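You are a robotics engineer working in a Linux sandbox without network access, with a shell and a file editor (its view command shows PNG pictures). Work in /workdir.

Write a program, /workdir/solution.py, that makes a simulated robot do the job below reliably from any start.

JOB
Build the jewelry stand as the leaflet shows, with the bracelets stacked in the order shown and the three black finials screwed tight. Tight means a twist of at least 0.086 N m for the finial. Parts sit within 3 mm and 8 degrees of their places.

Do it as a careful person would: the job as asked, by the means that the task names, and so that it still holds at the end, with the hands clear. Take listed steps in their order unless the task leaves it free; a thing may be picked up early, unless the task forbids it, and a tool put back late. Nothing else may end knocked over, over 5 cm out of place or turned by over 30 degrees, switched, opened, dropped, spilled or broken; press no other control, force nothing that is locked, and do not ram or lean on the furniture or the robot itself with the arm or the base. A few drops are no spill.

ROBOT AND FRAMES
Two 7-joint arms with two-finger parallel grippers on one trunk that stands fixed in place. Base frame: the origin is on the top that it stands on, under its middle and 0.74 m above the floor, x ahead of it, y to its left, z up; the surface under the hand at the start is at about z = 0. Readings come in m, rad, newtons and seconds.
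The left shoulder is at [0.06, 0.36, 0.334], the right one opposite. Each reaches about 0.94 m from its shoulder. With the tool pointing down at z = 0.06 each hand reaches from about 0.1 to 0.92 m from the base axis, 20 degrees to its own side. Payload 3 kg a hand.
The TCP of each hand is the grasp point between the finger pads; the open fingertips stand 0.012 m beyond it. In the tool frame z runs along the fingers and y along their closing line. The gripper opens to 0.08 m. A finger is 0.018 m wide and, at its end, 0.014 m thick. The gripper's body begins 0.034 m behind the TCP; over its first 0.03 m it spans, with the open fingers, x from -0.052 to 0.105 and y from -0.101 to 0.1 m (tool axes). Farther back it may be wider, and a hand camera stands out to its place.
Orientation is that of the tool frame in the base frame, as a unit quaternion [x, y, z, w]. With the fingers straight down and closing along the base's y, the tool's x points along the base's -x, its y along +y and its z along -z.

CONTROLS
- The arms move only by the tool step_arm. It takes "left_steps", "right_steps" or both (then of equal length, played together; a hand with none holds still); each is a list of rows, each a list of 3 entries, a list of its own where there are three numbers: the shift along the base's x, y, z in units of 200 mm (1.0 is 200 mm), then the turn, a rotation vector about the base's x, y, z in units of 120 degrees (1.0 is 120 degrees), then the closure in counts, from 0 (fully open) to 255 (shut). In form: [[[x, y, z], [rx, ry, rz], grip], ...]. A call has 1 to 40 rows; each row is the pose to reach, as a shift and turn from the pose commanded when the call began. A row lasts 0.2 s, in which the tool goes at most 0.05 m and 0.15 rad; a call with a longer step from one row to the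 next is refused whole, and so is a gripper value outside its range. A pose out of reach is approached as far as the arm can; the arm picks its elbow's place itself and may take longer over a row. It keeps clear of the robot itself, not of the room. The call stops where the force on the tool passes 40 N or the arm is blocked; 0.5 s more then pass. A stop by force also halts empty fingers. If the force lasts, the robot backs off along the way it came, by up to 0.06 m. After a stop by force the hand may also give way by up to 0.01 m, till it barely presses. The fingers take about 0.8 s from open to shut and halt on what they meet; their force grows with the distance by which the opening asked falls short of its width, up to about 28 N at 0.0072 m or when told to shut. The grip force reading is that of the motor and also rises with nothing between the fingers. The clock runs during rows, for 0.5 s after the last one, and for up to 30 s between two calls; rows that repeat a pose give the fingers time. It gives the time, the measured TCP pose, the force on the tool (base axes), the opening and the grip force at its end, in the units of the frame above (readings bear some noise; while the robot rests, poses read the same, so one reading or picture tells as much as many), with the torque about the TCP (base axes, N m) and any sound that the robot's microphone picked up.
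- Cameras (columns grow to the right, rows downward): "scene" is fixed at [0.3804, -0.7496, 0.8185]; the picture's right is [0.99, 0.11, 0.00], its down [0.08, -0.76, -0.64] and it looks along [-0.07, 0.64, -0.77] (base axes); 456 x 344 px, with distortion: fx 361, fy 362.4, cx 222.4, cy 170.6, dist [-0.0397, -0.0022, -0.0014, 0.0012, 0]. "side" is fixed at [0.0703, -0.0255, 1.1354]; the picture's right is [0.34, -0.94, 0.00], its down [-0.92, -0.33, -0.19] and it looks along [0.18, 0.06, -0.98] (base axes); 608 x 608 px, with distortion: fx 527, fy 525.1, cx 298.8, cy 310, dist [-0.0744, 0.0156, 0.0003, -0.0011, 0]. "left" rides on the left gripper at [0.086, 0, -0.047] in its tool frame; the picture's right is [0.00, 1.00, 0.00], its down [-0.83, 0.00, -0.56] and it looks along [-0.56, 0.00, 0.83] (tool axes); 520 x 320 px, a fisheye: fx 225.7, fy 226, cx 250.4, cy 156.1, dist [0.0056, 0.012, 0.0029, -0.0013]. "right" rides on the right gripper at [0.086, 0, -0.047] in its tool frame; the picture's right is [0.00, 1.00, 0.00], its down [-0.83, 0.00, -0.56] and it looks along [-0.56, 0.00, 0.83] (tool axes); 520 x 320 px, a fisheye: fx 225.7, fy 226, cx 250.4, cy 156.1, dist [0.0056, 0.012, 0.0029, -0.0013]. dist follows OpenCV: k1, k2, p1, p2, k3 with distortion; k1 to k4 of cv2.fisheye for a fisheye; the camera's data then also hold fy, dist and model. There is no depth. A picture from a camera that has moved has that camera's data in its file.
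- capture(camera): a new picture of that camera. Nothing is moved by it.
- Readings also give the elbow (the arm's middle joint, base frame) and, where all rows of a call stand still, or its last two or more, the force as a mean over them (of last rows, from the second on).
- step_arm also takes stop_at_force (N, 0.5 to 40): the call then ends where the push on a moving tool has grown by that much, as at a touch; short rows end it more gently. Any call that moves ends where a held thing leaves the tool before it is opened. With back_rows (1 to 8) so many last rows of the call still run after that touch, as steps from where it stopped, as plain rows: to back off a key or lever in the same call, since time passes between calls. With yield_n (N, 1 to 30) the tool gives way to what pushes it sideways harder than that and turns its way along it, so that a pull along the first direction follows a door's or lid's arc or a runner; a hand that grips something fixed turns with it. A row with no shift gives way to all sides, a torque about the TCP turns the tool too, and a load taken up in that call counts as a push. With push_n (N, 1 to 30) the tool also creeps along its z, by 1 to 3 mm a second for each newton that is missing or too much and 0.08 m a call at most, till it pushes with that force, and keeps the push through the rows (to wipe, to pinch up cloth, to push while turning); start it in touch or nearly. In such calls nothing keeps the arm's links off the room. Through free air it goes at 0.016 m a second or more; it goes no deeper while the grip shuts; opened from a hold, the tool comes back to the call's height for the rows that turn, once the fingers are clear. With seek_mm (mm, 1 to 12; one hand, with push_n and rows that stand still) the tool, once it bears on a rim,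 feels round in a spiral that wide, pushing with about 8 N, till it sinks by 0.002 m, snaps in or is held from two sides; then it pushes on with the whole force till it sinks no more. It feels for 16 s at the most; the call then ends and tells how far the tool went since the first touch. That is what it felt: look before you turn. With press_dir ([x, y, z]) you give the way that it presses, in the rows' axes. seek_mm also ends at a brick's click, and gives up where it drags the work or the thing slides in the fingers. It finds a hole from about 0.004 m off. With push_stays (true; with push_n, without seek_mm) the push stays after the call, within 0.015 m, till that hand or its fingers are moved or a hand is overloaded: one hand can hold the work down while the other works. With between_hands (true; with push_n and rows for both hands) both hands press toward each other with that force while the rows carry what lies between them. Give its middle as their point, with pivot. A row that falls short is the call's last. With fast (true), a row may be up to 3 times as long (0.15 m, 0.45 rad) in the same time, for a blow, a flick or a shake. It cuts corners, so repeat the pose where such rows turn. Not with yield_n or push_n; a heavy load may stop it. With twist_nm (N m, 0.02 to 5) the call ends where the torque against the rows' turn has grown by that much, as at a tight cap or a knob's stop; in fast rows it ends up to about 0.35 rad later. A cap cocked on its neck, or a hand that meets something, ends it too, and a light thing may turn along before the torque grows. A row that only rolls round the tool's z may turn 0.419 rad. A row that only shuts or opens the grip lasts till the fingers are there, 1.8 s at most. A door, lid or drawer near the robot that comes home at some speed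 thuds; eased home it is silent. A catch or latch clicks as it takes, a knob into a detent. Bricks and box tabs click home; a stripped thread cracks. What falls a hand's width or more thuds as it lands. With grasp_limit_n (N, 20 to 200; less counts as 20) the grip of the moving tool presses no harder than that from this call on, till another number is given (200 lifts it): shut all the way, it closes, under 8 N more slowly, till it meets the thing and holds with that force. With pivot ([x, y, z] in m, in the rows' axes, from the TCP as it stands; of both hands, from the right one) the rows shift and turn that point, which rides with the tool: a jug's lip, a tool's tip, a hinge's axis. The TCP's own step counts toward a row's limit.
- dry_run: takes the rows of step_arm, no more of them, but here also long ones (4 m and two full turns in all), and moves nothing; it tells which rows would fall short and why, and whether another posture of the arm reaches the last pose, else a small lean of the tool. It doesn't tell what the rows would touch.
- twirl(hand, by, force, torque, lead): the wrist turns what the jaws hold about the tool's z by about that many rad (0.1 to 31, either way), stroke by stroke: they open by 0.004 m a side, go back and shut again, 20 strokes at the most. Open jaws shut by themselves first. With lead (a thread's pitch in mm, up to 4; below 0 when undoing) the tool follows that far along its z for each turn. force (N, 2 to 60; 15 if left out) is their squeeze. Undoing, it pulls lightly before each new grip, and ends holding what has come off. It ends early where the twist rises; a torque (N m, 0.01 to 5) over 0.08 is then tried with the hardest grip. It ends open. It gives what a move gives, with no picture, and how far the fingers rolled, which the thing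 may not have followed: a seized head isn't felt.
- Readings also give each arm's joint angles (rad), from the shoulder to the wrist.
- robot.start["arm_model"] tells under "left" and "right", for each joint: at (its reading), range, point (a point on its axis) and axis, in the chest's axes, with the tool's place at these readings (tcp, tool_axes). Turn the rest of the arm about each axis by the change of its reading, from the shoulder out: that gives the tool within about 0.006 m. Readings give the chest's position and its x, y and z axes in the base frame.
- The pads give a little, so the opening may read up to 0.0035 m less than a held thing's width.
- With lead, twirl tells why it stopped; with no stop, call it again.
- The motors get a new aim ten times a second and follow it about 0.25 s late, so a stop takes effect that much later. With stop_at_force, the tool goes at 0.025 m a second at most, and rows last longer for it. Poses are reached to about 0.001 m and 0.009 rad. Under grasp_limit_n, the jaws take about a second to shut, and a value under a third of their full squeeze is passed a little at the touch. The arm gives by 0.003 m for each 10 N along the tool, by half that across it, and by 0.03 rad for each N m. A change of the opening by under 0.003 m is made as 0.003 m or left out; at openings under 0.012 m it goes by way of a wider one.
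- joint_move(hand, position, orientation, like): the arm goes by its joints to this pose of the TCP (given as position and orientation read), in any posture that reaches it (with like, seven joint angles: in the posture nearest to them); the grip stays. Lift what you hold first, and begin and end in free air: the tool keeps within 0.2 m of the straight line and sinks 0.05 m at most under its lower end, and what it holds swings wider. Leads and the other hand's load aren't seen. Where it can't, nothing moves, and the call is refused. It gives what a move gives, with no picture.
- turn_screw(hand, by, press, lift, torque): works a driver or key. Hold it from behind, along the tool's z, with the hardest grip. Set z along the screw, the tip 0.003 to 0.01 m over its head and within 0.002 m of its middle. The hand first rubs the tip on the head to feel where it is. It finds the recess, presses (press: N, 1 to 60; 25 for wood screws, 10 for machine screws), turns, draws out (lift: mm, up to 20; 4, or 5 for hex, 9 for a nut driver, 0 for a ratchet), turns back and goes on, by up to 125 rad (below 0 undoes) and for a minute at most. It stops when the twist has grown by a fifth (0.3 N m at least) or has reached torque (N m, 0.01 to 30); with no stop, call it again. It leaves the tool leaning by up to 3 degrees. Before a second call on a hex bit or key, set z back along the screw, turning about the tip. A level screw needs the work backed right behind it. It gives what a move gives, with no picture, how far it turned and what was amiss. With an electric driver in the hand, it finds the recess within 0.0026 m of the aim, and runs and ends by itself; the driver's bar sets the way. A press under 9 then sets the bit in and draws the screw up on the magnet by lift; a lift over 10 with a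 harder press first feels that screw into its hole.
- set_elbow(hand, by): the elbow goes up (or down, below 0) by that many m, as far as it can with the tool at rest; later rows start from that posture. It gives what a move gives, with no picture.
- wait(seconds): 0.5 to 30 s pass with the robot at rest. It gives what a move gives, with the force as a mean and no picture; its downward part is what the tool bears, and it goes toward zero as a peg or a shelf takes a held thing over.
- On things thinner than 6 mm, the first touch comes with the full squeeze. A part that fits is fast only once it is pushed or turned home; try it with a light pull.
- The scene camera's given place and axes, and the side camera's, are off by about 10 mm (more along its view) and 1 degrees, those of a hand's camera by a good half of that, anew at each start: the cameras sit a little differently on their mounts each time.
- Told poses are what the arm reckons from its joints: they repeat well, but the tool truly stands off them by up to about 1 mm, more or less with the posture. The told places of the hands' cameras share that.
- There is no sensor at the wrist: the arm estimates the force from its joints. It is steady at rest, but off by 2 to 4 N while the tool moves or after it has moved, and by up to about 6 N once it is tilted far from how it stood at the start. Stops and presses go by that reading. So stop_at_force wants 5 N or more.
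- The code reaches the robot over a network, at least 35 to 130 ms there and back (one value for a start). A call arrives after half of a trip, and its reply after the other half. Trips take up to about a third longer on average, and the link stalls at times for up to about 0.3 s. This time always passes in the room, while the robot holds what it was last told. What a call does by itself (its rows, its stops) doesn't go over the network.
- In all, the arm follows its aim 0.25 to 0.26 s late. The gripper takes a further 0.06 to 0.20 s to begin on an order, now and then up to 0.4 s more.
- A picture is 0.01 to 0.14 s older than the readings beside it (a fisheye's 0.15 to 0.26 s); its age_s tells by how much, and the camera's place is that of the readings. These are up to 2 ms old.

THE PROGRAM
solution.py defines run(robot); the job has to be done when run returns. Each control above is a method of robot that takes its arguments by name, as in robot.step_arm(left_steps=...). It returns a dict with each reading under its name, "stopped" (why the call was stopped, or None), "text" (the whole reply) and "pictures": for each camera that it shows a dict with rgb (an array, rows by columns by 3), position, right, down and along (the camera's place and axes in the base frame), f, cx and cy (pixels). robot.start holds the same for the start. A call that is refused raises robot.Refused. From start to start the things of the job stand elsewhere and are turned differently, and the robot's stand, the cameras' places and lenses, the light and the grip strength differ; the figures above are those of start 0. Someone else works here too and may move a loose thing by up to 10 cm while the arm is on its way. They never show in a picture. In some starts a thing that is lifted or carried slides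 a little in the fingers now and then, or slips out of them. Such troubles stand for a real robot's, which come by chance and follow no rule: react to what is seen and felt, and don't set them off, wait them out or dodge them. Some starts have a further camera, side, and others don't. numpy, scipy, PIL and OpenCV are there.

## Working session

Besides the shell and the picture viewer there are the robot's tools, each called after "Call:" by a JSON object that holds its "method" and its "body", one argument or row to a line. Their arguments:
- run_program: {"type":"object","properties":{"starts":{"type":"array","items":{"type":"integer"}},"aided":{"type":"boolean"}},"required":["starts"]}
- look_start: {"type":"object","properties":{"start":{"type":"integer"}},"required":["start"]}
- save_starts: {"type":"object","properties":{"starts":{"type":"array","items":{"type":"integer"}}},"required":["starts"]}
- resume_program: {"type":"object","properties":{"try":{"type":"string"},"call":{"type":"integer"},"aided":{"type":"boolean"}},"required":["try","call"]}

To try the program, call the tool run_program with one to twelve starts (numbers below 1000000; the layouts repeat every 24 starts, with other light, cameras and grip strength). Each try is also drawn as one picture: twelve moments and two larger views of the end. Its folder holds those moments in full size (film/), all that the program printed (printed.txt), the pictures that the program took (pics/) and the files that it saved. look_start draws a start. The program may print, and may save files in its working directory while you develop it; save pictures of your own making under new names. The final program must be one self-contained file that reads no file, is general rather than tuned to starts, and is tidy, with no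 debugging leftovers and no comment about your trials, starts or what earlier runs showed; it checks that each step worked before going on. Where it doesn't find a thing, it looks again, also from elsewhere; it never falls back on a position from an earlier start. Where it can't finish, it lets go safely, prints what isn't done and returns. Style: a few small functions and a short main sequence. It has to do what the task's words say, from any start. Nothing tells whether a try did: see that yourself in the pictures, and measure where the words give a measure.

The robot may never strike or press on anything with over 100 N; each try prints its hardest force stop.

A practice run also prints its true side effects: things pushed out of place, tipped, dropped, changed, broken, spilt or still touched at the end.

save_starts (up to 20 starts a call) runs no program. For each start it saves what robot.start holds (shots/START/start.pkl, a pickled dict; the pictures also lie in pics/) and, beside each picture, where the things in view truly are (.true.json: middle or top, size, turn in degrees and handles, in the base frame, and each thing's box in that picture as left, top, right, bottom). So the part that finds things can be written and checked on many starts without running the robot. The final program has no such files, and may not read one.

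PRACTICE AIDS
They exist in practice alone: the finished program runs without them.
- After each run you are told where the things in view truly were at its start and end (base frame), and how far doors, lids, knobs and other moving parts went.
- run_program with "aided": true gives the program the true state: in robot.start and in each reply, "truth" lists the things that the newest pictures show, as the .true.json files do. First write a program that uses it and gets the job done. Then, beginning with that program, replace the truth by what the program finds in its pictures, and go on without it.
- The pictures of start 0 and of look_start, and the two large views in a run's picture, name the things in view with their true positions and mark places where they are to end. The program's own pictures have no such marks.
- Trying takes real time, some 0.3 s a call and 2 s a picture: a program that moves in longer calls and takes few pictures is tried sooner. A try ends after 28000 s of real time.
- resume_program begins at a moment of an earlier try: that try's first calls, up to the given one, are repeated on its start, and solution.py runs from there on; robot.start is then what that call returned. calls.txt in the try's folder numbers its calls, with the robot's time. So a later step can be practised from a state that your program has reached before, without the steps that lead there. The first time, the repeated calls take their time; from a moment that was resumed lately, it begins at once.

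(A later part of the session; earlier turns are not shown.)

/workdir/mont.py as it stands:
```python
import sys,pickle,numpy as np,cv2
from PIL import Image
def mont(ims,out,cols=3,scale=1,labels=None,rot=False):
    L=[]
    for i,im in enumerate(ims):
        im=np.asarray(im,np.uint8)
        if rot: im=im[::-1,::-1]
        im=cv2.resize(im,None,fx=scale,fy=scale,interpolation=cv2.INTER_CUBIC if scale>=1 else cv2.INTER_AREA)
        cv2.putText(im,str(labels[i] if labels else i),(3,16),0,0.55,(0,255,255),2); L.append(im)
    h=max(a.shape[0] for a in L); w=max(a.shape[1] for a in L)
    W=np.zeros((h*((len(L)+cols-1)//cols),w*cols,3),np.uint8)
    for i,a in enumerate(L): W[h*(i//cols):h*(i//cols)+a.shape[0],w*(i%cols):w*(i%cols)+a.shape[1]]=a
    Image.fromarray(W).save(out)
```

```bash
cd /workdir && cat src/60_bench.py src/70_handling.py
```

```text
# ------------------------------------------------------------------ finding things

LEVEL = [0.1, 0.01, 0.01]  # doubt in height, roll and pitch of what lies flat


class Bench:
    """The two arms and all that is known to stand round them."""

    def __init__(self, robot):
        self.arms = [Arm(robot, "left"), Arm(robot, "right")]
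        self.mat = self.base = None
        self.leaflets, self.loose, self.fitted = [], [], []
        self.whim = 0  # chance in the choice of views and grasps, so that a second try differs from the first

    def other(self, arm):
        return self.arms[arm is self.arms[0]]

    def parking(self, arm):
        """The posture in which an arm waits, high over its own end of the mat."""
        aside = np.clip(arm.linkage.mirror * self.mat.middle[1] - 0.11, -0.3, 0) / 0.35
        return np.array([aside, -0.8, 0, 2.3, 0, 1.5, 0])

    def fixtures(self):
        return [Body(FEET, np.eye(4)), Body(RACKS, self.mat.pose), Body(WALLS, self.mat.pose)] + self.leaflets

    def bodies(self):
        return self.fixtures() + [self.base] + self.loose + self.fitted

    def upright(self, part):
        """The pose in which a part would stand flat where it is."""
        pose = shift(*part.middle[:2], 0) @ turn(heading(part.pose) * Z)
        return shift(self.ground(carried(pose, part.shape.skin)).max() * Z) @ pose

    def ground(self, points):
        """The height of the table, or of the mat, rack or slab, under each point."""
        height = 0
        for pose, shape in ((self.mat.pose, MAT), (self.mat.pose, RACKS), (self.base.pose, SLAB)):
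            spots = carried(inv(pose), points)[..., :2]
            for low, high in (solid.bounds for solid in shape.solids):
                height = np.maximum(height, (high[2] + pose[2, 3]) * ((spots > low[:2]) & (spots < high[:2])).all(-1))
        return height


def make_way(bench, arm):
    other = bench.other(arm)
    if abs(other.joints - bench.parking(other)).max() > 0.15:
        Room(bench, other).travel(bench.parking(other))


def look_at(bench, arm, point, distance, yaw, pitch, baseline=0.0, body=None):
    """Take a view of a point from about that side, or two views a baseline apart."""
    room, others = Room(bench, arm), [b for b in bench.bodies() if b is not body]

    def ends(tool):
        return [tool @ shift(0, side * baseline, 0) for side in (-0.5, 0.5)]

    def price(tool):
        if min(room.hand_gap(end, WIDE) for end in (tool, *ends(tool))) < 0.018:
            return RULED_OUT
        hidden = sum(other.hides(place(end @ arm.mount), body.skin[::9]).mean()
                     for other, end in product(others, ends(tool))) if body else 0
        strain, posture = room.posture_for(*ends(tool))
        return strain + 5 * hidden, posture

    options = []
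    for turned, tipped, farther in product(np.arange(-6, 6) * 0.52, np.arange(-3, 4) * 0.2, (0, 0.05, 0.11)):
        tool = downward(yaw + turned, pitch + tipped)
        options.append((abs(turned) + 2 * abs(tipped) + 25 * farther + bench.whim * CHANCE.random(),
                        shift(point - carried(tool @ arm.mount, (distance + farther) * Z)) @ tool))
    room.travel(cheapest(options, price)[1])
    if arm.closure:
        arm.grip(WIDE)
    views = [arm.look()]
    if baseline:
        arm.slide(arm.tool @ shift(0, baseline, 0), 0.04)
        arm.hover = arm.tool
        views.append(arm.look())
    return views


def find_mat(bench, views):
    score, pose = footprint_matches(floor_map(views, "mat", 0.006, []), MAT, np.eye(4), np.arange(-5, 6) * 0.07, 1)[0]
    if score < 0.25:
        raise Trouble("the mat is not in view")
    bench.mat = Body(MAT, pose)
    refine(bench.mat, views, [30, 30, *LEVEL, 5], (12, 8, 5, 3), ())


def find_base(bench, views):
    floor = floor_map(views, "marble", 0.024, bench.fixtures())
    score, pose = footprint_matches(floor, SLAB, np.eye(4), np.arange(36) * 5 * DEG, 1)[0]
    if score < 0.3:
        raise Trouble("the base is not in view")
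    slab = Body(SLAB, shift(0, 0, MAT_TOP * MM) @ pose)
    refine(slab, views, [30, 30, *LEVEL, 5], (10, 6, 4), ())
    fit_base(bench, views, slab.pose)


def fit_base(bench, views, pose):
    """Fit the base, whichever way round it stands, to a slab at this pose."""
    ways = [Body(BASE, pose @ turn(angle * Z)) for angle in (0, np.pi)]
    bench.base = max(ways, key=lambda base: refine(base, views, [5, 5, 1, 1, 1, 2]))


def find_leaflet(bench, views):
    def sheet(along):
        return Body(LEAFLET, bench.mat.pose @ shift(0.165, along, 0))

    strip = np.linspace([0.01, 0, 0.02], [0.08, 0, 0.14], 12)
    spots, bench.leaflets = np.arange(-0.55, 0.55, 0.01), []
    white = [coloured(carried(sheet(along).pose, strip), "marble", views) - 0.3 for along in spots]
    leaflet = sheet(spots[np.convolve(white, np.ones(43), "same").argmax()])
    fit = refine(leaflet, views, [20, 30, 2, 0.01, 1, 5], (16, 10, 6, 4), ())
    print("leaflet %.2f" % fit, step_between(bench.mat.pose, leaflet.pose) / ([MM] * 3 + [DEG] * 3))
    if fit < 0.1:
        raise Trouble("the leaflet is not in view")
    bench.leaflets = [leaflet]


def find_standing_posts(bench, views):
    """Tell which post stands in which slot of the holder, by where the brass ends."""
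    def fit(post):
        under, over = (coloured(carried(post.pose, 2 * post.shape.middle + np.outer(heights, MM * Z)), "brass", views)
                       for heights in (range(-45, -10, 3), range(8, 30, 3)))
        return under - over

    posts = [[Part(KINDS[f"{size} post"], bench.mat.pose @ shift(np.r_[slot, MAT_TOP] * MM)) for slot in HOLDER_SLOTS]
             for size in POST_LENGTHS]
    fits = np.array([[fit(post) for post in row] for row in posts])
    print(fits.ravel())
    return [posts[i][j] for i, j in zip(*linear_sum_assignment(-fits)) if fits[i, j] > 0.3]


def find_lying(bench, views, kind, count):
    """The parts of a kind that lie on the table, the surest first."""
    others = bench.bodies()
    rest = turn(np.pi / 2 * Y * (kind.turns == 4))
    floor = floor_map(views, kind.shape.colour, min(0.02, np.ptp(carried(rest, kind.shape.skin)[:, 2]) / 2 + 0.003), others)
    floor *= (abs(FLOOR - bench.mat.middle[:2] + [0.06, 0]) < [0.3, 0.6]).all(-1)
    found = []
    yaws = [0] if kind.turns == ROUND else np.arange(24) * 7.5 * DEG
    for score, pose in footprint_matches(floor, kind.shape, rest, yaws, count + 2):
        part = Part(kind, shift(0, 0, bench.ground(carried(pose, kind.shape.middle))) @ pose)
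        found.append((score * refine(part, views, [5, 5, 4, 3, 3, 5], (5, 3, 2), (), others), part))
    return [part for score, part in sorted(found, key=lambda f: -f[0])[:count] if score > 0.05]


def first_look(bench):
    for arm in bench.arms:
        arm.slide(shift(-0.02, 0, 0.38 - arm.tool[2, 3]) @ arm.tool, 0.04)
        arm.slide(shift(0.37, arm.tool[1, 3], 0.36) @ downward(0, 34 * DEG), 0.04)
    views = [arm.look() for arm in bench.arms]
    find_mat(bench, views)
    find_base(bench, views)
    bench.loose = [Part(KINDS["tall post"], bench.mat.pose @ shift(np.r_[slot, 20] * MM)) for slot in HOLDER_SLOTS]
    bench.leaflets = [Body(LEAFLET, bench.mat.pose @ shift(0.15, along, 0)) for along in (-0.2, 0.2)]


def calibrate(bench, arm):
    """Find how the camera truly sits on the hand, from views of the base from several sides."""
    make_way(bench, arm)
    views = [look_at(bench, arm, bench.base.middle, distance, arm.linkage.mirror * yaw * DEG, pitch * DEG)[0]
             for distance, yaw, pitch in [(0.3, 0, 34), (0.24, -50, 5), (0.22, 45, 20), (0.26, 110, 0), (0.26, 190, 25)]]
    slab = Body(SLAB, bench.base.pose)
    refine(slab, views, [20, 20, 2, 2, 2, 5], (16, 10, 6, 4), (), mount=True)
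    fit_base(bench, views, slab.pose)
    fit = refine(bench.base, views, [20, 20, 5, 3, 3, 5], (), (4, 3, 2, 2, 1.5), mount=True)
    print("calibrated", arm.name, fit, place(arm.mount) * 1000, bench.base.middle * 1000, lean(bench.base.pose) / DEG)
    if fit < 0.4:
        raise Trouble(f"the {arm.name} camera's views of the base do not agree")
    return views


def look_around(bench):
    """Views of the whole table, and of the holder from its side."""
    views = []
    for arm in bench.arms[::-1]:
        make_way(bench, arm)
        for along in (0.1, 0.4):
            views += look_at(bench, arm, bench.mat.middle - [0.06, arm.linkage.mirror * along, 0], 0.33, 0, 30 * DEG)
    return views + look_at(bench, arm, carried(bench.mat.pose, np.r_[HOLDER_SLOTS[1], 110] * MM), 0.3, 0, 0, 0.1)


def take_stock(bench, views):
    """Find every part that is not fitted yet."""
    bench.loose = find_standing_posts(bench, views)
    for kind in KINDS.values():
        missing = kind.count - sum(part.kind is kind for part in bench.fitted + bench.loose)
        if missing > 0:
            bench.loose += find_lying(bench, views, kind, missing)


def get_bearings(bench):
    first_look(bench)
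    views = [view for arm in bench.arms for view in calibrate(bench, arm)]
    refine(bench.mat, views, [10, 10, *LEVEL, 2], (8, 6, 4), (), bench.bodies())
    views += look_around(bench)
    refine(bench.mat, views, [10, 10, *LEVEL, 2], (6, 4, 3), (), bench.bodies())
    find_leaflet(bench, views)
    take_stock(bench, views)


def rests(part):
    """The turns in which a part may have come to rest."""
    if part.kind.turns == 4:
        now = shift(-place(part.pose)) @ part.pose
        return [now, turn(np.pi * Z) @ now]
    if part.kind.name == "bar":
        tilts = [angle * DEG * X for angle in (30, -30, 90, -90, 180)]
    else:
        angles = {"finial": (30, 90), "cone": (100,), "column": (90,)}.get(part.kind.name, ())
        tilts = [angle * DEG * turn(k * np.pi / 4 * Z)[:3, 0] for angle, k in product(angles, range(8))]
    return [turn(heading(part.pose) * Z) @ turn(tilt) for tilt in [0 * X] + tilts]


def settle(bench, part, views):
    """Fit a part closely, trying each way in which it may rest. Gives the share of its edges found."""
    fits, others = [], [body for body in bench.bodies() if body is not part]
    if part.kind.turns == 4 and lean(part.pose) < 0.3:
        return refine(part, views, [3, 3, 1, 0.5, 0.5, 3], (), (4, 3, 2, 1.5), others)
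    for rest in rests(part):
        body = Body(part.shape, shift(part.middle) @ rest @ shift(-part.shape.middle))
        refine(body, views, [10, 10, 6, 2, 2, 6], (12, 7), (), others)
        fit = refine(body, views, [5, 5, 5, 12, 12, 8], (4, 3), (2, 2, 1.5), others)
        sunk = np.percentile(bench.ground(body.skin) - body.skin[:, 2], 98) - 2 * MM
        fits.append((fit - 30 * max(0, sunk) - 0.02 * lean(body.pose), body.pose))
    fit, part.pose = max(fits, key=lambda f: f[0])
    flat = Body(part.shape, bench.upright(part))
    print("  settle v%d fit %.2f lean %.1f off flat %.1f" % (views[0].index, fit, lean(part.pose) / DEG, norm(flat.skin - part.skin).max() / MM), part.middle / MM)
    if norm(flat.skin - part.skin).max() < 4 * MM:
        refine(flat, views, [3, 3, *LEVEL, 3], (), (2, 1.5), others)
        part.pose = flat.pose
    return fit


def inspect(bench, arm, part):
    """Look closely at a loose part from several sides and fit it."""
    away = part.middle - arm.linkage.shoulder
    yaw, distance = np.arctan2(away[1], away[0]), 0.12 + 0.7 * part.shape.radius + part.shape.middle[2]
    views = look_at(bench, arm, part.middle, distance, yaw, 0, 0.1, part)
    if part.kind.name in ("bar", "finial"):
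        views += look_at(bench, arm, part.middle, distance, heading(arm.tool) + np.pi - 1.3 * np.sign(yaw), 0.2, 0.1, part)
    if settle(bench, part, views) < 0.35:
        raise Trouble(f"the {part.kind.name} is not where it was")
    return views


# ------------------------------------------------------------------ taking and putting down

DETOUR = 6.0  # the cost of putting a part down once more on its way
PITCHES = np.array([0, 12, -12, 22, -22, -29, 33, 44]) * DEG


@dataclass
class Grasp:
    tool: np.ndarray
    hover: np.ndarray
    hold: np.ndarray
    opening: float
    exact: bool


def handles(part):
    """(cost, spot, yaw, skew) for the places to pinch a part; the pinch turns it by the skew."""
    kind, pose = part.kind, part.pose
    along = pose[:3, 0 if kind.turns == 2 or lean(pose) < 12 * DEG else 2]
    yaw = np.arctan2(along[1], along[0])
    if kind.turns == 2:
        for off, skew, k in product((0, 0.026, -0.026, 0.05, -0.05), np.array([0, 20, -20, 40, -40, 55, -55]) * DEG, range(2)):
            spot = carried(pose, np.array([off, 0, 0.005])) + (kind.grip * MM - 0.005) * Z * (lean(pose) < 1)
            yield 40 * abs(off) + 4 * abs(skew), spot, yaw + k * np.pi + skew, skew
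    else:
        spot = carried(pose, kind.grip * MM * Z) if lean(pose) < 12 * DEG or kind.turns == 4 else part.middle
        for k in range(kind.turns):
            angle = 2 * np.pi * k / kind.turns
            across = abs(np.sin(lean(pose)) * np.sin(angle))
            if across < 0.45:
                yield 6 * across, spot, yaw + angle, 0


def grasps(bench, part):
    """(cost, grasp) for the ways of taking a part with the fingers closing level."""
    kind, skin, palm = part.kind, part.skin, hand_boxes(WIDE)[:len(HAND_BOXES), :, None]
    for (cost, spot, yaw, skew), pitch in product(handles(part), PITCHES):
        tool = shift(spot) @ downward(yaw, pitch)
        x, y, _ = carried(inv(tool), skin).T
        sides = np.percentile(y[abs(x) < 0.012], [0, 100])
        tool, opening = tool @ shift(sides.mean() * Y), min(WIDE, np.ptp(sides) + 0.01)
        squeezed = shift(place(tool)) @ turn(skew * Z) @ shift(-place(tool)) @ part.pose
        tips = carried(tool, np.array([(x, y, 0.012) for x in (-0.01, 0, 0.01)
                                       for y in np.linspace(-1, 1, 19) * (opening / 2 + 0.016)]))
        raised = max(0, (bench.ground(tips) - tips[:, 2]).max() + 1.6 * MM)
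        tool = shift(raised * Z) @ tool
        hold = inv(tool) @ squeezed
        held = carried(hold, kind.shape.skin)
        bite = 0.012 - held[abs(held[:, 0]) < 0.008, 2].min(initial=1)
        back = -tool[:3, 2] if abs(pitch) > 20 * DEG and kind.turns != 4 else Z
        exact = (kind.turns == 4 or lean(part.pose) < kind.askew * DEG) and not (
            (kind.name == "bar" and cost) or (kind.name == "finial" and pitch))
        if bite > 5 * MM and not ((held > palm[:, 0]) & (held < palm[:, 1])).all(-1).any():
            yield (cost + 4 * abs(pitch) + 150 * raised + 3 * ramp(bite, 8 * MM, 5 * MM) + DETOUR * (not exact)
                   + bench.whim * CHANCE.random(), Grasp(tool, shift(0.055 * back) @ tool, hold, opening, exact))


def approach(room, tool, hover, opening):
    """(cost, posture) for hovering so that the hand can go straight in to a pose."""
    gap = room.hand_gap(tool, opening, True)
    for share in (0.2, 0.55):
        gap = min(gap, room.hand_gap(tool + share * (hover - tool), opening, True)) if gap > 1.5 * MM else 0
    if gap < 1.5 * MM or room.hand_gap(hover, opening) < 5 * MM:
        return RULED_OUT
    strain, posture = room.posture_for(hover, tool)
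    return strain + 1.5 * ramp(gap, 12 * MM, 0), posture


def plan_put(room, kind, hold, poses, rise):
    """(cost, (pose, posture)) for bringing a held part down to the best of these poses."""
    def price(pose):
        tool = pose @ inv(hold)
        cost, posture = approach(room, tool, shift(rise * Z) @ tool, min(WIDE, (kind.width + 10) * MM))
        return cost, (pose, posture)

    def twist(tool):
        return 1 + unit(place(tool) - room.arm.linkage.shoulder)[:2] @ tool[:2, 0]

    return cheapest([(0.5 * twist(pose @ inv(hold)), pose) for pose in poses], price)


def ways_round(kind, pose):
    return [pose @ turn(2 * np.pi * k / kind.turns * Z) for k in range(kind.turns)]


def plan_seat(room, kind, hold, seat):
    return plan_put(room, kind, hold, ways_round(kind, seat.pose), (kind.entry - seat.short + 25) * MM)


def resting(kind, hold):
    """The turn of a held part that leaves it as nearly upright as the hand can near the table."""
    poses = [downward(0, pitch) @ hold for pitch in np.arange(PITCHES.min(), PITCHES.max() + DEG / 2, DEG)]
    return min(poses, key=lambda pose: abs(pose[2, 0]) if kind.turns == 2 else lean(pose))


def plan_take(room, part, seat):
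    """(cost, (grasp, posture over it, whether the part can go straight to its seat)) for the best grasp."""
    fitting, wedged = {}, min(3 * MM, 0.7 * room.body_gap(part))

    def price(grasp):
        cost, posture = approach(room, grasp.tool, grasp.hover, grasp.opening)
        if posture is None or any(
                room.body_gap(Body(part.shape, (grasp.tool + share * (grasp.hover - grasp.tool)) @ grasp.hold)) < gap
                for share, gap in ((0.25, wedged), (0.5, wedged), (0.75, wedged), (1, 5 * MM))):
            return RULED_OUT
        pitch = tuple(grasp.hold[[0, 2], 2].round(1))
        if grasp.exact and pitch not in fitting:
            fitting[pitch] = plan_seat(room, part.kind, grasp.hold, seat)[0]
        if grasp.exact and fitting[pitch] < DETOUR:
            return cost + fitting[pitch], (grasp, posture, True)
        topple = 10 * lean(resting(part.kind, grasp.hold)) * (part.kind.turns != 2)
        return cost + DETOUR * (grasp.exact + part.moves) + topple, (grasp, posture, False)

    return cheapest(grasps(room.bench, part), price)


def stretch(arm, point):
    reach = norm((point - arm.linkage.shoulder)[:2])
    return 3 * reach + 25 * max(0, reach - 0.62)


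def choose(bench, parts, seat):
    """The arm and the part that suit a seat best, and whether they can go straight to it."""
    def price(pair):
        arm, part = pair
        cost, plan = plan_take(Room(bench, arm, part, parked=True), part, seat)
        return cost, plan and (arm, part, plan[2])

    return cheapest([(2 * stretch(arm, part.middle) + stretch(arm, place(seat.pose)), (arm, part))
                     for arm, part in product(bench.arms, parts)], price)[1]


def free_spots(room, kind, hold):
    """(cost, poses) for the level, free spots near the arm where a held part could be put down."""
    bench, rest = room.bench, resting(kind, hold)
    rest[:3, 3] = 0
    rest = rest @ shift(-kind.shape.middle)
    hand = carried(rest @ inv(hold), hand_corners(WIDE))
    rest = shift(-min(carried(rest, kind.shape.skin)[:, 2].min(), hand[:, 2].min() - 1.2 * MM) * Z) @ rest
    for x, y in product(np.arange(-0.1, 0.11, 0.025), np.arange(-0.55, 0.56, 0.025)):
        spot = carried(bench.mat.pose, np.array([x, y, 0]))
        spot[2] = bench.ground(spot)
        reach, gap = norm((spot - room.arm.linkage.shoulder)[:2]), room.tree.query(spot)[0]
        if 0.3 < reach < 0.78 and gap > kind.width * MM / 2 + 0.018 and spot[2] < 0.01:
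            yield (stretch(room.arm, spot) + 3 * ramp(gap - kind.shape.radius, 0.06, -0.03) + 2 * (spot[2] == 0)
                   + bench.whim * CHANCE.random(), [shift(spot) @ turn(k * np.pi / 6 * Z) @ rest for k in range(12)])


def plan_rest(room, kind, hold, seat):
    """(pose, posture) for putting a held part down where a hand can take it to its seat."""
    def roomy(pose):
        body = Body(kind.shape, pose)
        wider = body.skin + (0.008 + 0.014 * (lean(pose) > 0.2)) * unit(body.skin - body.middle)
        return np.ptp(room.bench.ground(wider)) == 0 and room.body_gap(body) > 0.018

    def price(poses):
        cost, plan = plan_put(room, kind, hold, filter(roomy, poses), 0.04)
        onward = plan and choose(room.bench, [Part(kind, room.bench.upright(Part(kind, plan[0])))], seat)
        return cost + DETOUR * (not (onward and onward[2])), plan

    plan = cheapest(free_spots(room, kind, hold), price, 1.0)[1]
    if plan is None:
        raise Trouble(f"there is no free spot for the {kind.name}")
    return plan
```

```bash
cd /workdir && cat src/80_fit.py src/82_work.py dev.py e3.py build.sh p.sh v.py ed.py
```

```text
# ------------------------------------------------------------------ the leaflet

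@dataclass
class Seat:
    """Where a kind of part belongs, as a spot (mm) on the body that carries it."""
    kind: Kind
    carrier: Body
    spot: tuple
    short: float = 0  # how far over its place the part is let go

    @property
    def home(self):
        return self.carrier.pose @ shift(np.multiply(self.spot, MM))

    @property
    def pose(self):
        return self.home @ shift(self.short * MM * Z)


def leaflet(bench):
    """The leaflet's steps in their order, each as the seats that it fills."""
    def fitted(name):
        return next(part for part in bench.fitted if part.kind.name == name)

    yield [*(Seat(KINDS["cone"], bench.base, (*peg, MARBLE_TOP)) for peg in CONE_PEGS),
           Seat(KINDS["column"], bench.base, (*COLUMN_PEG, MARBLE_TOP)),
           Seat(KINDS["cup"], bench.base, (*RECESS, MARBLE_TOP - 6))]
    for level, colour in enumerate(BRACELET_ORDER):
        yield [Seat(KINDS[f"{colour} bracelet"], bench.base, (*COLUMN_PEG, MARBLE_TOP + 16 * level), max(0, 22 - 16 * level))]
    for size, socket in SOCKETS.items():
        yield [Seat(KINDS[f"{size} post"], bench.base, (*socket, MARBLE_TOP))]
    for (name, depth), size in product((("bar", 19), ("finial", 9)), sorted(POST_LENGTHS, key=POST_LENGTHS.get)):
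        yield [Seat(KINDS[name], fitted(f"{size} post"), (0, 0, POST_LENGTHS[size] - depth))]


# ------------------------------------------------------------------ the moves

PECKS = [(0, 0), (0.8, 0), (-0.8, 0), (0, 0.8), (0, -0.8), (1.6, 0), (-1.6, 0)]
UNITS = np.array([MM] * 3 + [DEG] * 3)


def sight_load(bench, arm):
    """Take a view, and fit how the held part sits in the fingers."""
    part, view = arm.load, arm.look()
    if arm.opening < arm.pinch - 5 * MM:
        arm.load = None
        raise Trouble(f"the {part.kind.name} slipped out of the fingers")
    part.pose = arm.tool @ arm.gripped
    fit = refine(part, [view], [3, 0.5, 2, 0.2, 2, 0.2], (), (6, 4, 3, 2, 1.5), bench.bodies(), axes=arm.tool)
    arm.hold = inv(arm.tool) @ part.pose
    print("  hold v%d fit %.2f w %.1f" % (view.index, fit, arm.opening / MM), step_between(arm.gripped, arm.hold) / UNITS)
    return view


def hover_over(bench, arm, part, posture, opening):
    """Go to a posture over a loose part and make sure that it has not been moved meanwhile."""
    arm.grip(opening)
    Room(bench, arm).travel(posture)
    seen, others = Body(part.shape, part.pose), [body for body in bench.bodies() if body is not part]
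    view = arm.look()
    fit = refine(seen, [view], [1, 1, 0.1, 0.1, 0.1, 0.1], (), (2, 2, 1.5), others)
    print("  hover v%d fit %.2f col %.2f" % (view.index, fit, coloured(part.skin, part.shape.colour, [view], others)), (seen.middle - part.middle) / MM, "pitch %.0f" % (np.arcsin(arm.tool[2, 0]) / DEG))
    if fit < 0.25:
        raise Trouble(f"the {part.kind.name} has moved")


def take(bench, arm, part, seat):
    """Pick a loose part up. Tells whether it is held so that it can go straight to its seat."""
    plan = plan_take(Room(bench, arm, part), part, seat)[1]
    if plan is None:
        raise Trouble(f"the {part.kind.name} cannot be gripped where it lies")
    grasp, posture, direct = plan
    hover_over(bench, arm, part, posture, grasp.opening)
    arm.slide(grasp.tool, 4 * MM, stop_at_force=12)
    if norm(place(arm.tool) - place(grasp.tool)) > 3 * MM:
        raise Trouble(f"the fingers met something on their way down to the {part.kind.name}")
    arm.grip(0)
    print("  gripped", step_between(grasp.tool, arm.tool) / UNITS, arm.force, arm.opening, direct)
    arm.pinch = arm.opening
    if not 6 * MM < arm.pinch < grasp.opening - 2 * MM:
        raise Trouble(f"the fingers missed the {part.kind.name}")
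    arm.load, arm.hold = part, inv(arm.tool) @ grasp.tool @ grasp.hold
    arm.gripped = arm.hold
    arm.slide(grasp.hover, 6 * MM, stop_at_force=15)
    sight_load(bench, arm)
    return direct


def let_go(arm):
    """Open the fingers if they are shut, and go back to where the hand last hovered."""
    arm.load = None
    if arm.closure == 255:
        arm.grip(min(WIDE, arm.opening + 0.011))
    arm.slide(arm.hover, 8 * MM)


def set_down(bench, arm, seat):
    """Put the held part down on a free spot, from where it can be taken better."""
    part, room = arm.load, Room(bench, arm)
    pose, posture = plan_rest(room, part.kind, arm.hold, seat)
    tool = pose @ inv(arm.hold)
    room.travel(posture)
    sight_load(bench, arm)
    r = arm.slide(shift(-MM * Z) @ tool, 2 * MM, stop_at_force=7)
    print("  set down", part.middle / MM, "lean %.0f" % (lean(part.pose) / DEG), (arm.tool - tool)[2, 3] / MM, r["stopped"] and r["stopped"][:30])
    let_go(arm)
    part.moves += 1
    if lean(part.pose) < 0.6:
        part.pose = bench.upright(part)


def tip_over(bench, arm, bar):
    """Push a bar that lies on its side or back on by a quarter turn, if it has room for that."""
    push = unit(np.cross(bar.pose[:3, 0], Z))
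    push *= -1 if push @ bar.pose[:3, 2] > 0 else 1
    room, ground = Room(bench, arm, bar), bench.ground(bar.middle)
    fallen = Body(BAR, shift(0.02 * push) @ bar.pose)
    if np.ptp(bench.ground(np.r_[bar.skin, fallen.skin])) or min(map(room.body_gap, (bar, fallen))) < 5 * MM:
        return False
    hub = carried(bar.pose, BAR.solids[0].skin)
    start = np.r_[hub.mean(0)[:2], ground + 0.0225] + (0.022 + ((hub - hub.mean(0)) @ push).min()) * push
    stroke = shift(0.018 * push + 0.008 * Z)

    def price(tool):
        cost, posture = approach(room, tool, shift(0.055 * Z) @ tool, 0.05)
        return (cost, (tool, posture)) if room.hand_gap(stroke @ tool, 0.05) > 3 * MM else RULED_OUT

    plan = cheapest([(0, shift(start) @ downward(heading(bar.pose) + k * np.pi)) for k in range(2)], price)[1]
    if plan:
        hover_over(bench, arm, bar, plan[1], 0.05)
        if not arm.slide(plan[0], 4 * MM, stop_at_force=12)["stopped"]:
            arm.slide(stroke @ plan[0], 2 * MM)
            bar.pose = shift(0.016 * push) @ bench.upright(bar)
        let_go(arm)
    return bool(plan)


def lower(arm, goal, pace):
    """Bring the held part in line with a pose at once, and down to it by and by or till it touches."""
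    step = step_between(arm.load.pose, goal)
    if norm(step[3:]) > 0.8 * DEG:
        step = step_between(arm.tool, goal @ inv(arm.hold))
    else:
        step[3:] = 0
    shares = np.linspace(0, 1, min(41, int(abs(step[2]) / pace) + 2))[1:]
    return arm.steps([step * [1, 1, share, 1, 1, 1] for share in shares], stop_at_force=7)


def put_in(bench, arm, seat):
    """Bring the held part to its seat, and lower it till it is home."""
    part, kind, room, views = arm.load, seat.kind, Room(bench, arm), []
    plan = plan_seat(room, kind, arm.hold, seat)[1]
    if plan is None:
        raise Trouble(f"the {kind.name} cannot be brought to its seat")
    carrier, way = Body(seat.carrier.shape, seat.carrier.pose), inv(seat.carrier.pose) @ plan[0]
    others = [body for body in bench.bodies() if body is not seat.carrier]
    room.travel(plan[1])

    for height in (kind.entry + 10 - seat.short, kind.snug + 4, None):
        views.append(sight_load(bench, arm))
        carrier.pose = seat.carrier.pose
        fit = refine(carrier, views, [2, 2, 1, 0.01, 0.01, 0.1 if carrier.shape is BASE else 2], (), (4, 3, 2, 1.5), others)
        print("  seat fit %.2f" % fit, step_between(seat.carrier.pose @ way, carrier.pose @ way) / UNITS)
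        if height:
            lower(arm, shift(height * MM * Z) @ carrier.pose @ way, 3 * MM)
    for x, y in PECKS:
        goal = shift(arm.tool[:3, :2] @ [x, y] * [MM, MM, 0]) @ carrier.pose @ way
        if x or y:
            arm.slide(shift(((goal - part.pose)[2, 3] + (kind.snug + 8) * MM) * Z) @ arm.tool, 3 * MM)
            lower(arm, shift((kind.snug + 4) * MM * Z) @ goal, 2 * MM)
        r = lower(arm, shift(-4 * MM * (not seat.short) * Z) @ goal, 1.2 * MM)
        left = (part.pose - goal)[2, 3] / MM
        print("  peck", x, y, "left %.1f" % left, arm.force, r["stopped"] and r["stopped"][:20], step_between(goal, part.pose) / UNITS)
        arm.look()
        if left < kind.snug / 3 or kind.name == "finial":
            arm.hover = shift((arm.hover - arm.tool)[2, 3] * Z) @ arm.tool
            return
    raise Trouble(f"the {kind.name} does not go in")


def advance(bench, seat):
    """Bring a part to a seat, or into a better position for that. Tells whether the seat is filled."""
    kind = seat.kind
    choice = choose(bench, [part for part in bench.loose if part.kind is kind], seat)
    if choice is None:
        raise Trouble(f"no {kind.name} is in sight and within reach")
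    arm, part, _ = choice
    print(kind.name, arm.name, part.middle / MM)
    make_way(bench, arm)
    inspect(bench, arm, part)
    if kind.name == "bar" and lean(part.pose) > 1.2 and tip_over(bench, arm, part):
        return False
    if not take(bench, arm, part, seat):
        set_down(bench, arm, seat)
        return False
    put_in(bench, arm, seat)
    if kind.name == "finial":
        for _ in range(2):
            r = arm.call("twirl", hand=arm.name, by=31, force=15, torque=0.12, lead=0.8)
            print("  twirl", r["stopped"], r["text"][:300], place(inv(seat.pose) @ part.pose) / MM)
            arm.look()
            if r["stopped"]: break
    let_go(arm)
    bench.loose.remove(part)
    bench.fitted.append(part)
    part.pose = seat.home
    arm.look()
    return True


def recover(bench, seat):
    """Get the hands empty and clear, and find the loose parts anew."""
    for arm in bench.arms:
        if arm.load:
            arm.slide(arm.hover, 4 * MM)
            set_down(bench, arm, seat)
        let_go(arm)
    take_stock(bench, look_around(bench))


def fill(bench, seats):
    """Fill the seats of one step; one that gives trouble waits till the others have had their turn."""
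    bench.whim = 0
    for _ in range(6 + 3 * len(seats)):
        try:
            if advance(bench, seats[0]):
                seats.pop(0)
        except Trouble as trouble:
            print(f"Trying again: {trouble}.")
            recover(bench, seats[0])
            seats.append(seats.pop(0))
            bench.whim += 0.7
        if not seats:
            return
    raise Trouble(f"the {seats[0].kind.name} could not be fitted")


# ---- dev wrapper: saves views, logs calls
import pickle,time,traceback
np.set_printoptions(precision=2,suppress=True,linewidth=170)
LOG=[]; TAG=['']; TRUTH=[None]
def _look(self):
    self.call("wait", seconds=0.5); r=self.robot.capture(camera=self.name); p=r["pictures"][self.name]
    TRUTH[0]=r.get('truth')
    q=dict(p); q['rgb']=cv2.imencode('.png',np.uint8(p['rgb']))[1]
    LOG.append(dict(arm=self.name,picture=q,tool=self.tool,opening=self.opening,mount=self.mount,tag=TAG[0],truth=r.get('truth'),hold=self.hold,joints=[a.joints for a in B[0].arms],bodies=[(getattr(getattr(b,'kind',0),'name','base' if b.shape is BASE else 'mat' if b.shape is MAT else 'leaflet'),b.pose,b in B[0].fitted) for b in [B[0].mat,B[0].base]+B[0].leaflets+B[0].loose+B[0].fitted if b]))
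    v=View(self,p,self.tool,self.opening); v.index=len(LOG)-1
    return v
Arm.look=_look; B=[]
_init=Bench.__init__
def _i(self,robot): _init(self,robot); B.append(self)
Bench.__init__=_i
_swing=Arm.swing
def _s(self,q):
    a=self.joints
    try: _swing(self,q)
    except Trouble: print('!!swing',self.name,a,q,B[0].other(self).joints); raise
Arm.swing=_s
def wrap(main):
    def run(robot):
        t=time.time()
        try: main(robot)
        except Exception: print(traceback.format_exc())
        pickle.dump(LOG,open('views.pkl','wb')); print('real %.0f s cpu %.0f s views %d'%(time.time()-t,time.process_time(),len(LOG))); print(' '*3000)
    return run
@wrap
def run(robot):
    bench=Bench(robot); TAG[0]='cal'; get_bearings(bench)
    for seats in leaflet(bench):
        if seats[0].kind.turns==ROUND and seats[0].kind.name!='finial': continue
        TAG[0]=seats[0].kind.name; fill(bench,seats)
#!/bin/bash
# build.sh [extra.py]: concatenate modules (and a dev file) into solution.py
cd /workdir; cat src/[0-9]*.py $@ > solution.py; python3 -m py_compile solution.py && wc -l solution.py
#!/bin/bash
# p.sh RUN [grep-pattern] ; RUN like 012 or 012_start1
if [ -d runs/$1 ]; then F=runs/$1/printed.txt; else F=$(ls runs/$1_*/printed.txt); fi
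for f in $F; do echo "== $(basename $(dirname $f))"; grep -v '^ *$' $f | grep -E "${2:-.}" | tr -s ' ' | cut -c1-${3:-150}; done
# v.py RUN i,j,k [k=zoom] : montage of logged views with the believed bodies
from off import *
from PIL import Image
V=load(sys.argv[1]); I=list(map(int,sys.argv[2].split(','))); mode=sys.argv[3] if len(sys.argv)>3 else 'full'; ims=[]
for i in I:
    v=V[i]; b=benchof(V[min(i+1,len(V)-1)] if 'next' in mode else v); P=b.loose+b.fitted
    if 'full' in mode: im=overlay(v,[] if 'bare' in mode else P+[b.base],2); im=cv2.resize(im,(780,480),interpolation=cv2.INTER_AREA)
    else:
        name=sys.argv[4] if len(sys.argv)>4 else ''
        p=min([p for p in P if name in p.kind.name],key=lambda p:norm(p.skin-place(v.tool)).min()); im=overlay(v,[] if 'bare' in mode else P+[b.base],6,p)
    cv2.putText(im,str(i),(3,16),0,.6,(255,255,0),2); ims.append(im)
w=2 if 'full' in mode else 4
while len(ims)>w and len(ims)%w: ims.append(0*ims[0])
Image.fromarray(np.vstack([np.hstack(ims[i:i+w]) for i in range(0,len(ims),w)])).save('/tmp/a.png')
def sub(f,a,b,n=1):
    f=f if '/' in f or f.endswith('.py') else __import__('glob').glob(f'/workdir/src/{f}*.py')[0]
    s=open(f).read(); assert s.count(a)==n or (n==0 and a in s),(f,a,s.count(a)); open(f,'w').write(s.replace(a,b))
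```

```bash
cd /workdir; cat off.py fake.py t3.py all3.sh; ls runs
```

```text
import glob,pickle,time,sys
exec(''.join(open(f).read() for f in sorted(glob.glob('/workdir/src/[0-8]*.py'))))
from mont import mont
np.set_printoptions(precision=1,suppress=True,linewidth=170)
class A:
    def __init__(s,n): s.name=n; s.mount=np.array([[0,-.827,-.5622,.0858],[1,0,0,0],[0,-.5622,.827,-.0472],[0,0,0,1]])
def oldviews(run,arms):
    V=[]
    for p in pickle.load(open(f'/workdir/runs/{run}/shots.pkl','rb')):
        h=p['cam']
        if h not in arms: continue
        T=shift(p['read'][h+'_position']); T[:3,:3]=Rotation.from_quat(p['read'][h+'_orientation']).as_matrix()
        V.append(View(arms[h],p,T,p['read'][h+'_gripper_width']))
    return V
def overlay(v,bodies,k=2,crop=None,size=380):
    im=cv2.resize(np.uint8(v.picture['rgb']),None,fx=k,fy=k,interpolation=cv2.INTER_CUBIC)
    for b in bodies:
        P=carried(b.pose,b.shape.edges_seen(carried(inv(b.pose),place(v.eye)),False)[0]); P=P[v.sees(P)]
        for u in ((v.pixels(P)+.5)*k-.5).round().astype(int): im[u[1]:u[1]+1+k//5,u[0]:u[0]+1+k//5]=(0,0,255) if k<3 else (0,255,255)
    if crop is not None:
        uv=v.pixels(crop.skin).clip([0,0],[520,320]); c=(uv.min(0)+uv.max(0))*k/2; r=int((np.ptp(uv,axis=0).max()/2+10)*k)
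        im=cv2.resize(cv2.getRectSubPix(im,(2*r,2*r),tuple(map(float,c))),(size,size),interpolation=cv2.INTER_AREA)
    return im
def load(run):
    LOG=pickle.load(open(glob.glob(f'/workdir/runs/{run}/views.pkl')[0],'rb')); arms={h:A(h) for h in('left','right')}; V=[]
    for e in LOG: arms[e['arm']].mount=e['mount']
    for i,e in enumerate(LOG):
        p=dict(e['picture']); p['rgb']=cv2.imdecode(p['rgb'],1); v=View(arms[e['arm']],p,e['tool'],e['opening']); v.tag=e['tag']; v.truth=e['truth']; v.e=e; v.index=i; V.append(v)
    return V
def benchof(v):
    b=Bench.__new__(Bench); b.loose=[]; b.fitted=[]; b.leaflets=[]
    for n,pose,f in v.e['bodies']:
        if n=='mat': b.mat=Body(MAT,pose)
        elif n=='leaflet': b.leaflets.append(Body(LEAFLET,pose))
        elif n=='base': b.base=Body(BASE,pose)
        else: (b.fitted if f else b.loose).append(Part(KINDS[n],pose))
    return b
# kinematic stand-in for the robot, for planning tests
from off import *
import json
class Fake:
    class Refused(Exception): pass
    def __init__(s,n):
        s.start=pickle.load(open(f'/workdir/shots/{n}/start.pkl','rb')); s.L={h:Linkage(s.start['arm_model'][h],s.start['chest position']) for h in('left','right')}
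        s.q={h:np.array(s.start[h+'_joint angles']) for h in s.L}; s.w={h:.08 for h in s.L}; s.t=0; s.n=0; s.minw=0
    def rep(s):
        r={'stopped':None,'text':''}; s.n+=1
        for h in s.L:
            T=s.L[h].frames(s.q[h])[2][0]; r.update({h+'_position':place(T),h+'_orientation':Rotation.from_matrix(T[:3,:3]).as_quat(),h+'_joint angles':s.q[h],h+'_ft_force':[0,0,0],h+'_gripper_width':s.w[h]})
        return r
    def wait(s,seconds): s.t+=seconds; return s.rep()
    def capture(s,camera): return s.start
    def joint_move(s,hand,position,orientation,like): s.t+=1+1.28*abs(like-s.q[hand]).max(); s.q[hand]=np.array(like); return s.rep()
    def step_arm(s,**k):
        for h in s.L:
            T=s.L[h].frames(s.q[h])[2][0]
            for a,b,g in k.get(h+'_steps',[]):
                s.q[h]=s.L[h].followed(s.q[h],nudged(T,np.r_[np.multiply(a,.2),np.multiply(b,120*DEG)]),1)[-1]; s.w[h]=max(s.minw,.08*(1-g/255)); s.t+=.2
                if s.L[h].slack(s.q[h])<0: print('!! joint limit',h)
        s.t+=.5; return s.rep()
def truth(n):
    T={}
    for f in glob.glob(f'/workdir/shots/{n}/pics/*.true.json'):
        for t in json.load(open(f))['things']: T[(t['name'],tuple(t['centre']))]=t
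    return list(T.values())
def setup(n):
    r=Fake(n); b=Bench(r); cols=list(BRACELET_ORDER)
    for t in truth(n):
        nm=t['name']; R=turn(t['yaw']*DEG*Z); c=np.array(t['centre'])
        if nm=='marble base': b.base=Body(BASE,shift(c)@R@shift(-BASE.middle)); continue
        k=KINDS[cols.pop()+' bracelet' if nm=='resin bracelet' else nm.replace('brass ','') if 'post' in nm else nm.split()[-1]]
        if k.name=='tall post': b.mat=Body(MAT,shift(c[0]-.085,c[1]-.255,0))
        if t['tilt']>12: R=R@turn(t['tilt']*DEG*X)
        p=Part(k,shift(c)@R@shift(-k.shape.middle)); b.loose.append(p)
    b.leaflets=[Body(LEAFLET,b.mat.pose@shift(.163,[-50,22,51,-10,-5,40,50,20,-10,-50,41,128,30,0,0,-13,-70,0,10,0,-50,20,0][n]*MM,0))]
    for a in b.arms:
        a.slide(shift(-0.02, 0, 0.38 - a.tool[2, 3]) @ a.tool, 0.04); a.slide(shift(0.37, a.tool[1, 3], 0.36) @ downward(0, 34 * DEG), 0.04)
    return r,b
from fake import *
import io,contextlib,off
for n in map(int,sys.argv[1:]):
    r,b=setup(n); t=time.time(); out=[]
    for seat in (s for step in leaflet(b) for s in step):
        k=seat.kind; ps=[p for p in b.loose if p.kind is k]
        if not ps: continue
        p=ps[0]; o=k.name[:4]; arm=b.arms[0]
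        try:
          with contextlib.redirect_stdout(io.StringIO()):
            for i in range(4):
                arm,p,_=choose(b,ps,seat) or Room(b,arm).travel(None); o+=arm.name[0].upper(); make_way(b,arm)
                g,q,direct=plan_take(Room(b,arm,p),p,seat)[1] or Room(b,arm).travel(None); arm.grip(g.opening); Room(b,arm).travel(q); arm.slide(g.tool); arm.load,arm.hold=p,g.hold; arm.grip(k.width*MM); arm.slide(g.hover)
                pit=round(np.arcsin(g.tool[2,0])/DEG); o+=('p%d'%pit if pit else '')+('o%d'%(g.hold[0,3]*1000) if k.name=='bar' and abs(g.hold[0,3])>.012 else '')+('w%d'%(g.opening*1000) if g.opening>(k.width+14)*MM else '')
                room=Room(b,arm)
                pose,q=plan_seat(room,k,g.hold,seat)[1] if direct else plan_rest(room,k,g.hold,seat)
                room.travel(q); h=arm.tool; arm.slide(pose@inv(g.hold)); arm.load=None; arm.grip(min(.08,k.width*MM+.01)); arm.slide(h)
                if direct: break
                o+='[%d,%d l%d]'%(*p.middle[:2]*1000,lean(p.pose)/DEG); p.pose=b.upright(p); p.moves+=1
        except Trouble as e: o+=' !!%s %s load %s gap %.1f'%(e,p.middle*1000,bool(arm.load),Room(b,arm).gap(arm.joints)*1000); arm.load=None
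        p.pose=seat.home; b.loose.remove(p); b.fitted.append(p)
        if len(o)>5: out.append(o)
    print(n,'sim %.0f cpu %.0f'%(r.t,time.time()-t),*out,flush=True)
(timeout 550 python3 t3.py $(seq 0 11) > /tmp/a & timeout 550 python3 t3.py $(seq 12 23) > /tmp/b; wait; cat /tmp/a /tmp/b) 2>&1 | sed -E 's/ (medi|shor|bar|cone|colu|cup|tall)[LR]p-?[12]2( |$)/ /g;s/ (medi|shor|bar|cone)[LR]p-?[12]2( |$)/ /g'
003_start0
004_start0
005_start24
005_start25
005_start27
005_start30
005_start32
005_start34
006_start0
007_start0
007_start1
007_start10
007_start13
007_start15
007_start2
008_start11
008_start4
009_start4
010_start4
011_start1
011_start11
012_start1
012_start11
013_start1
013_start11
014_start1
```

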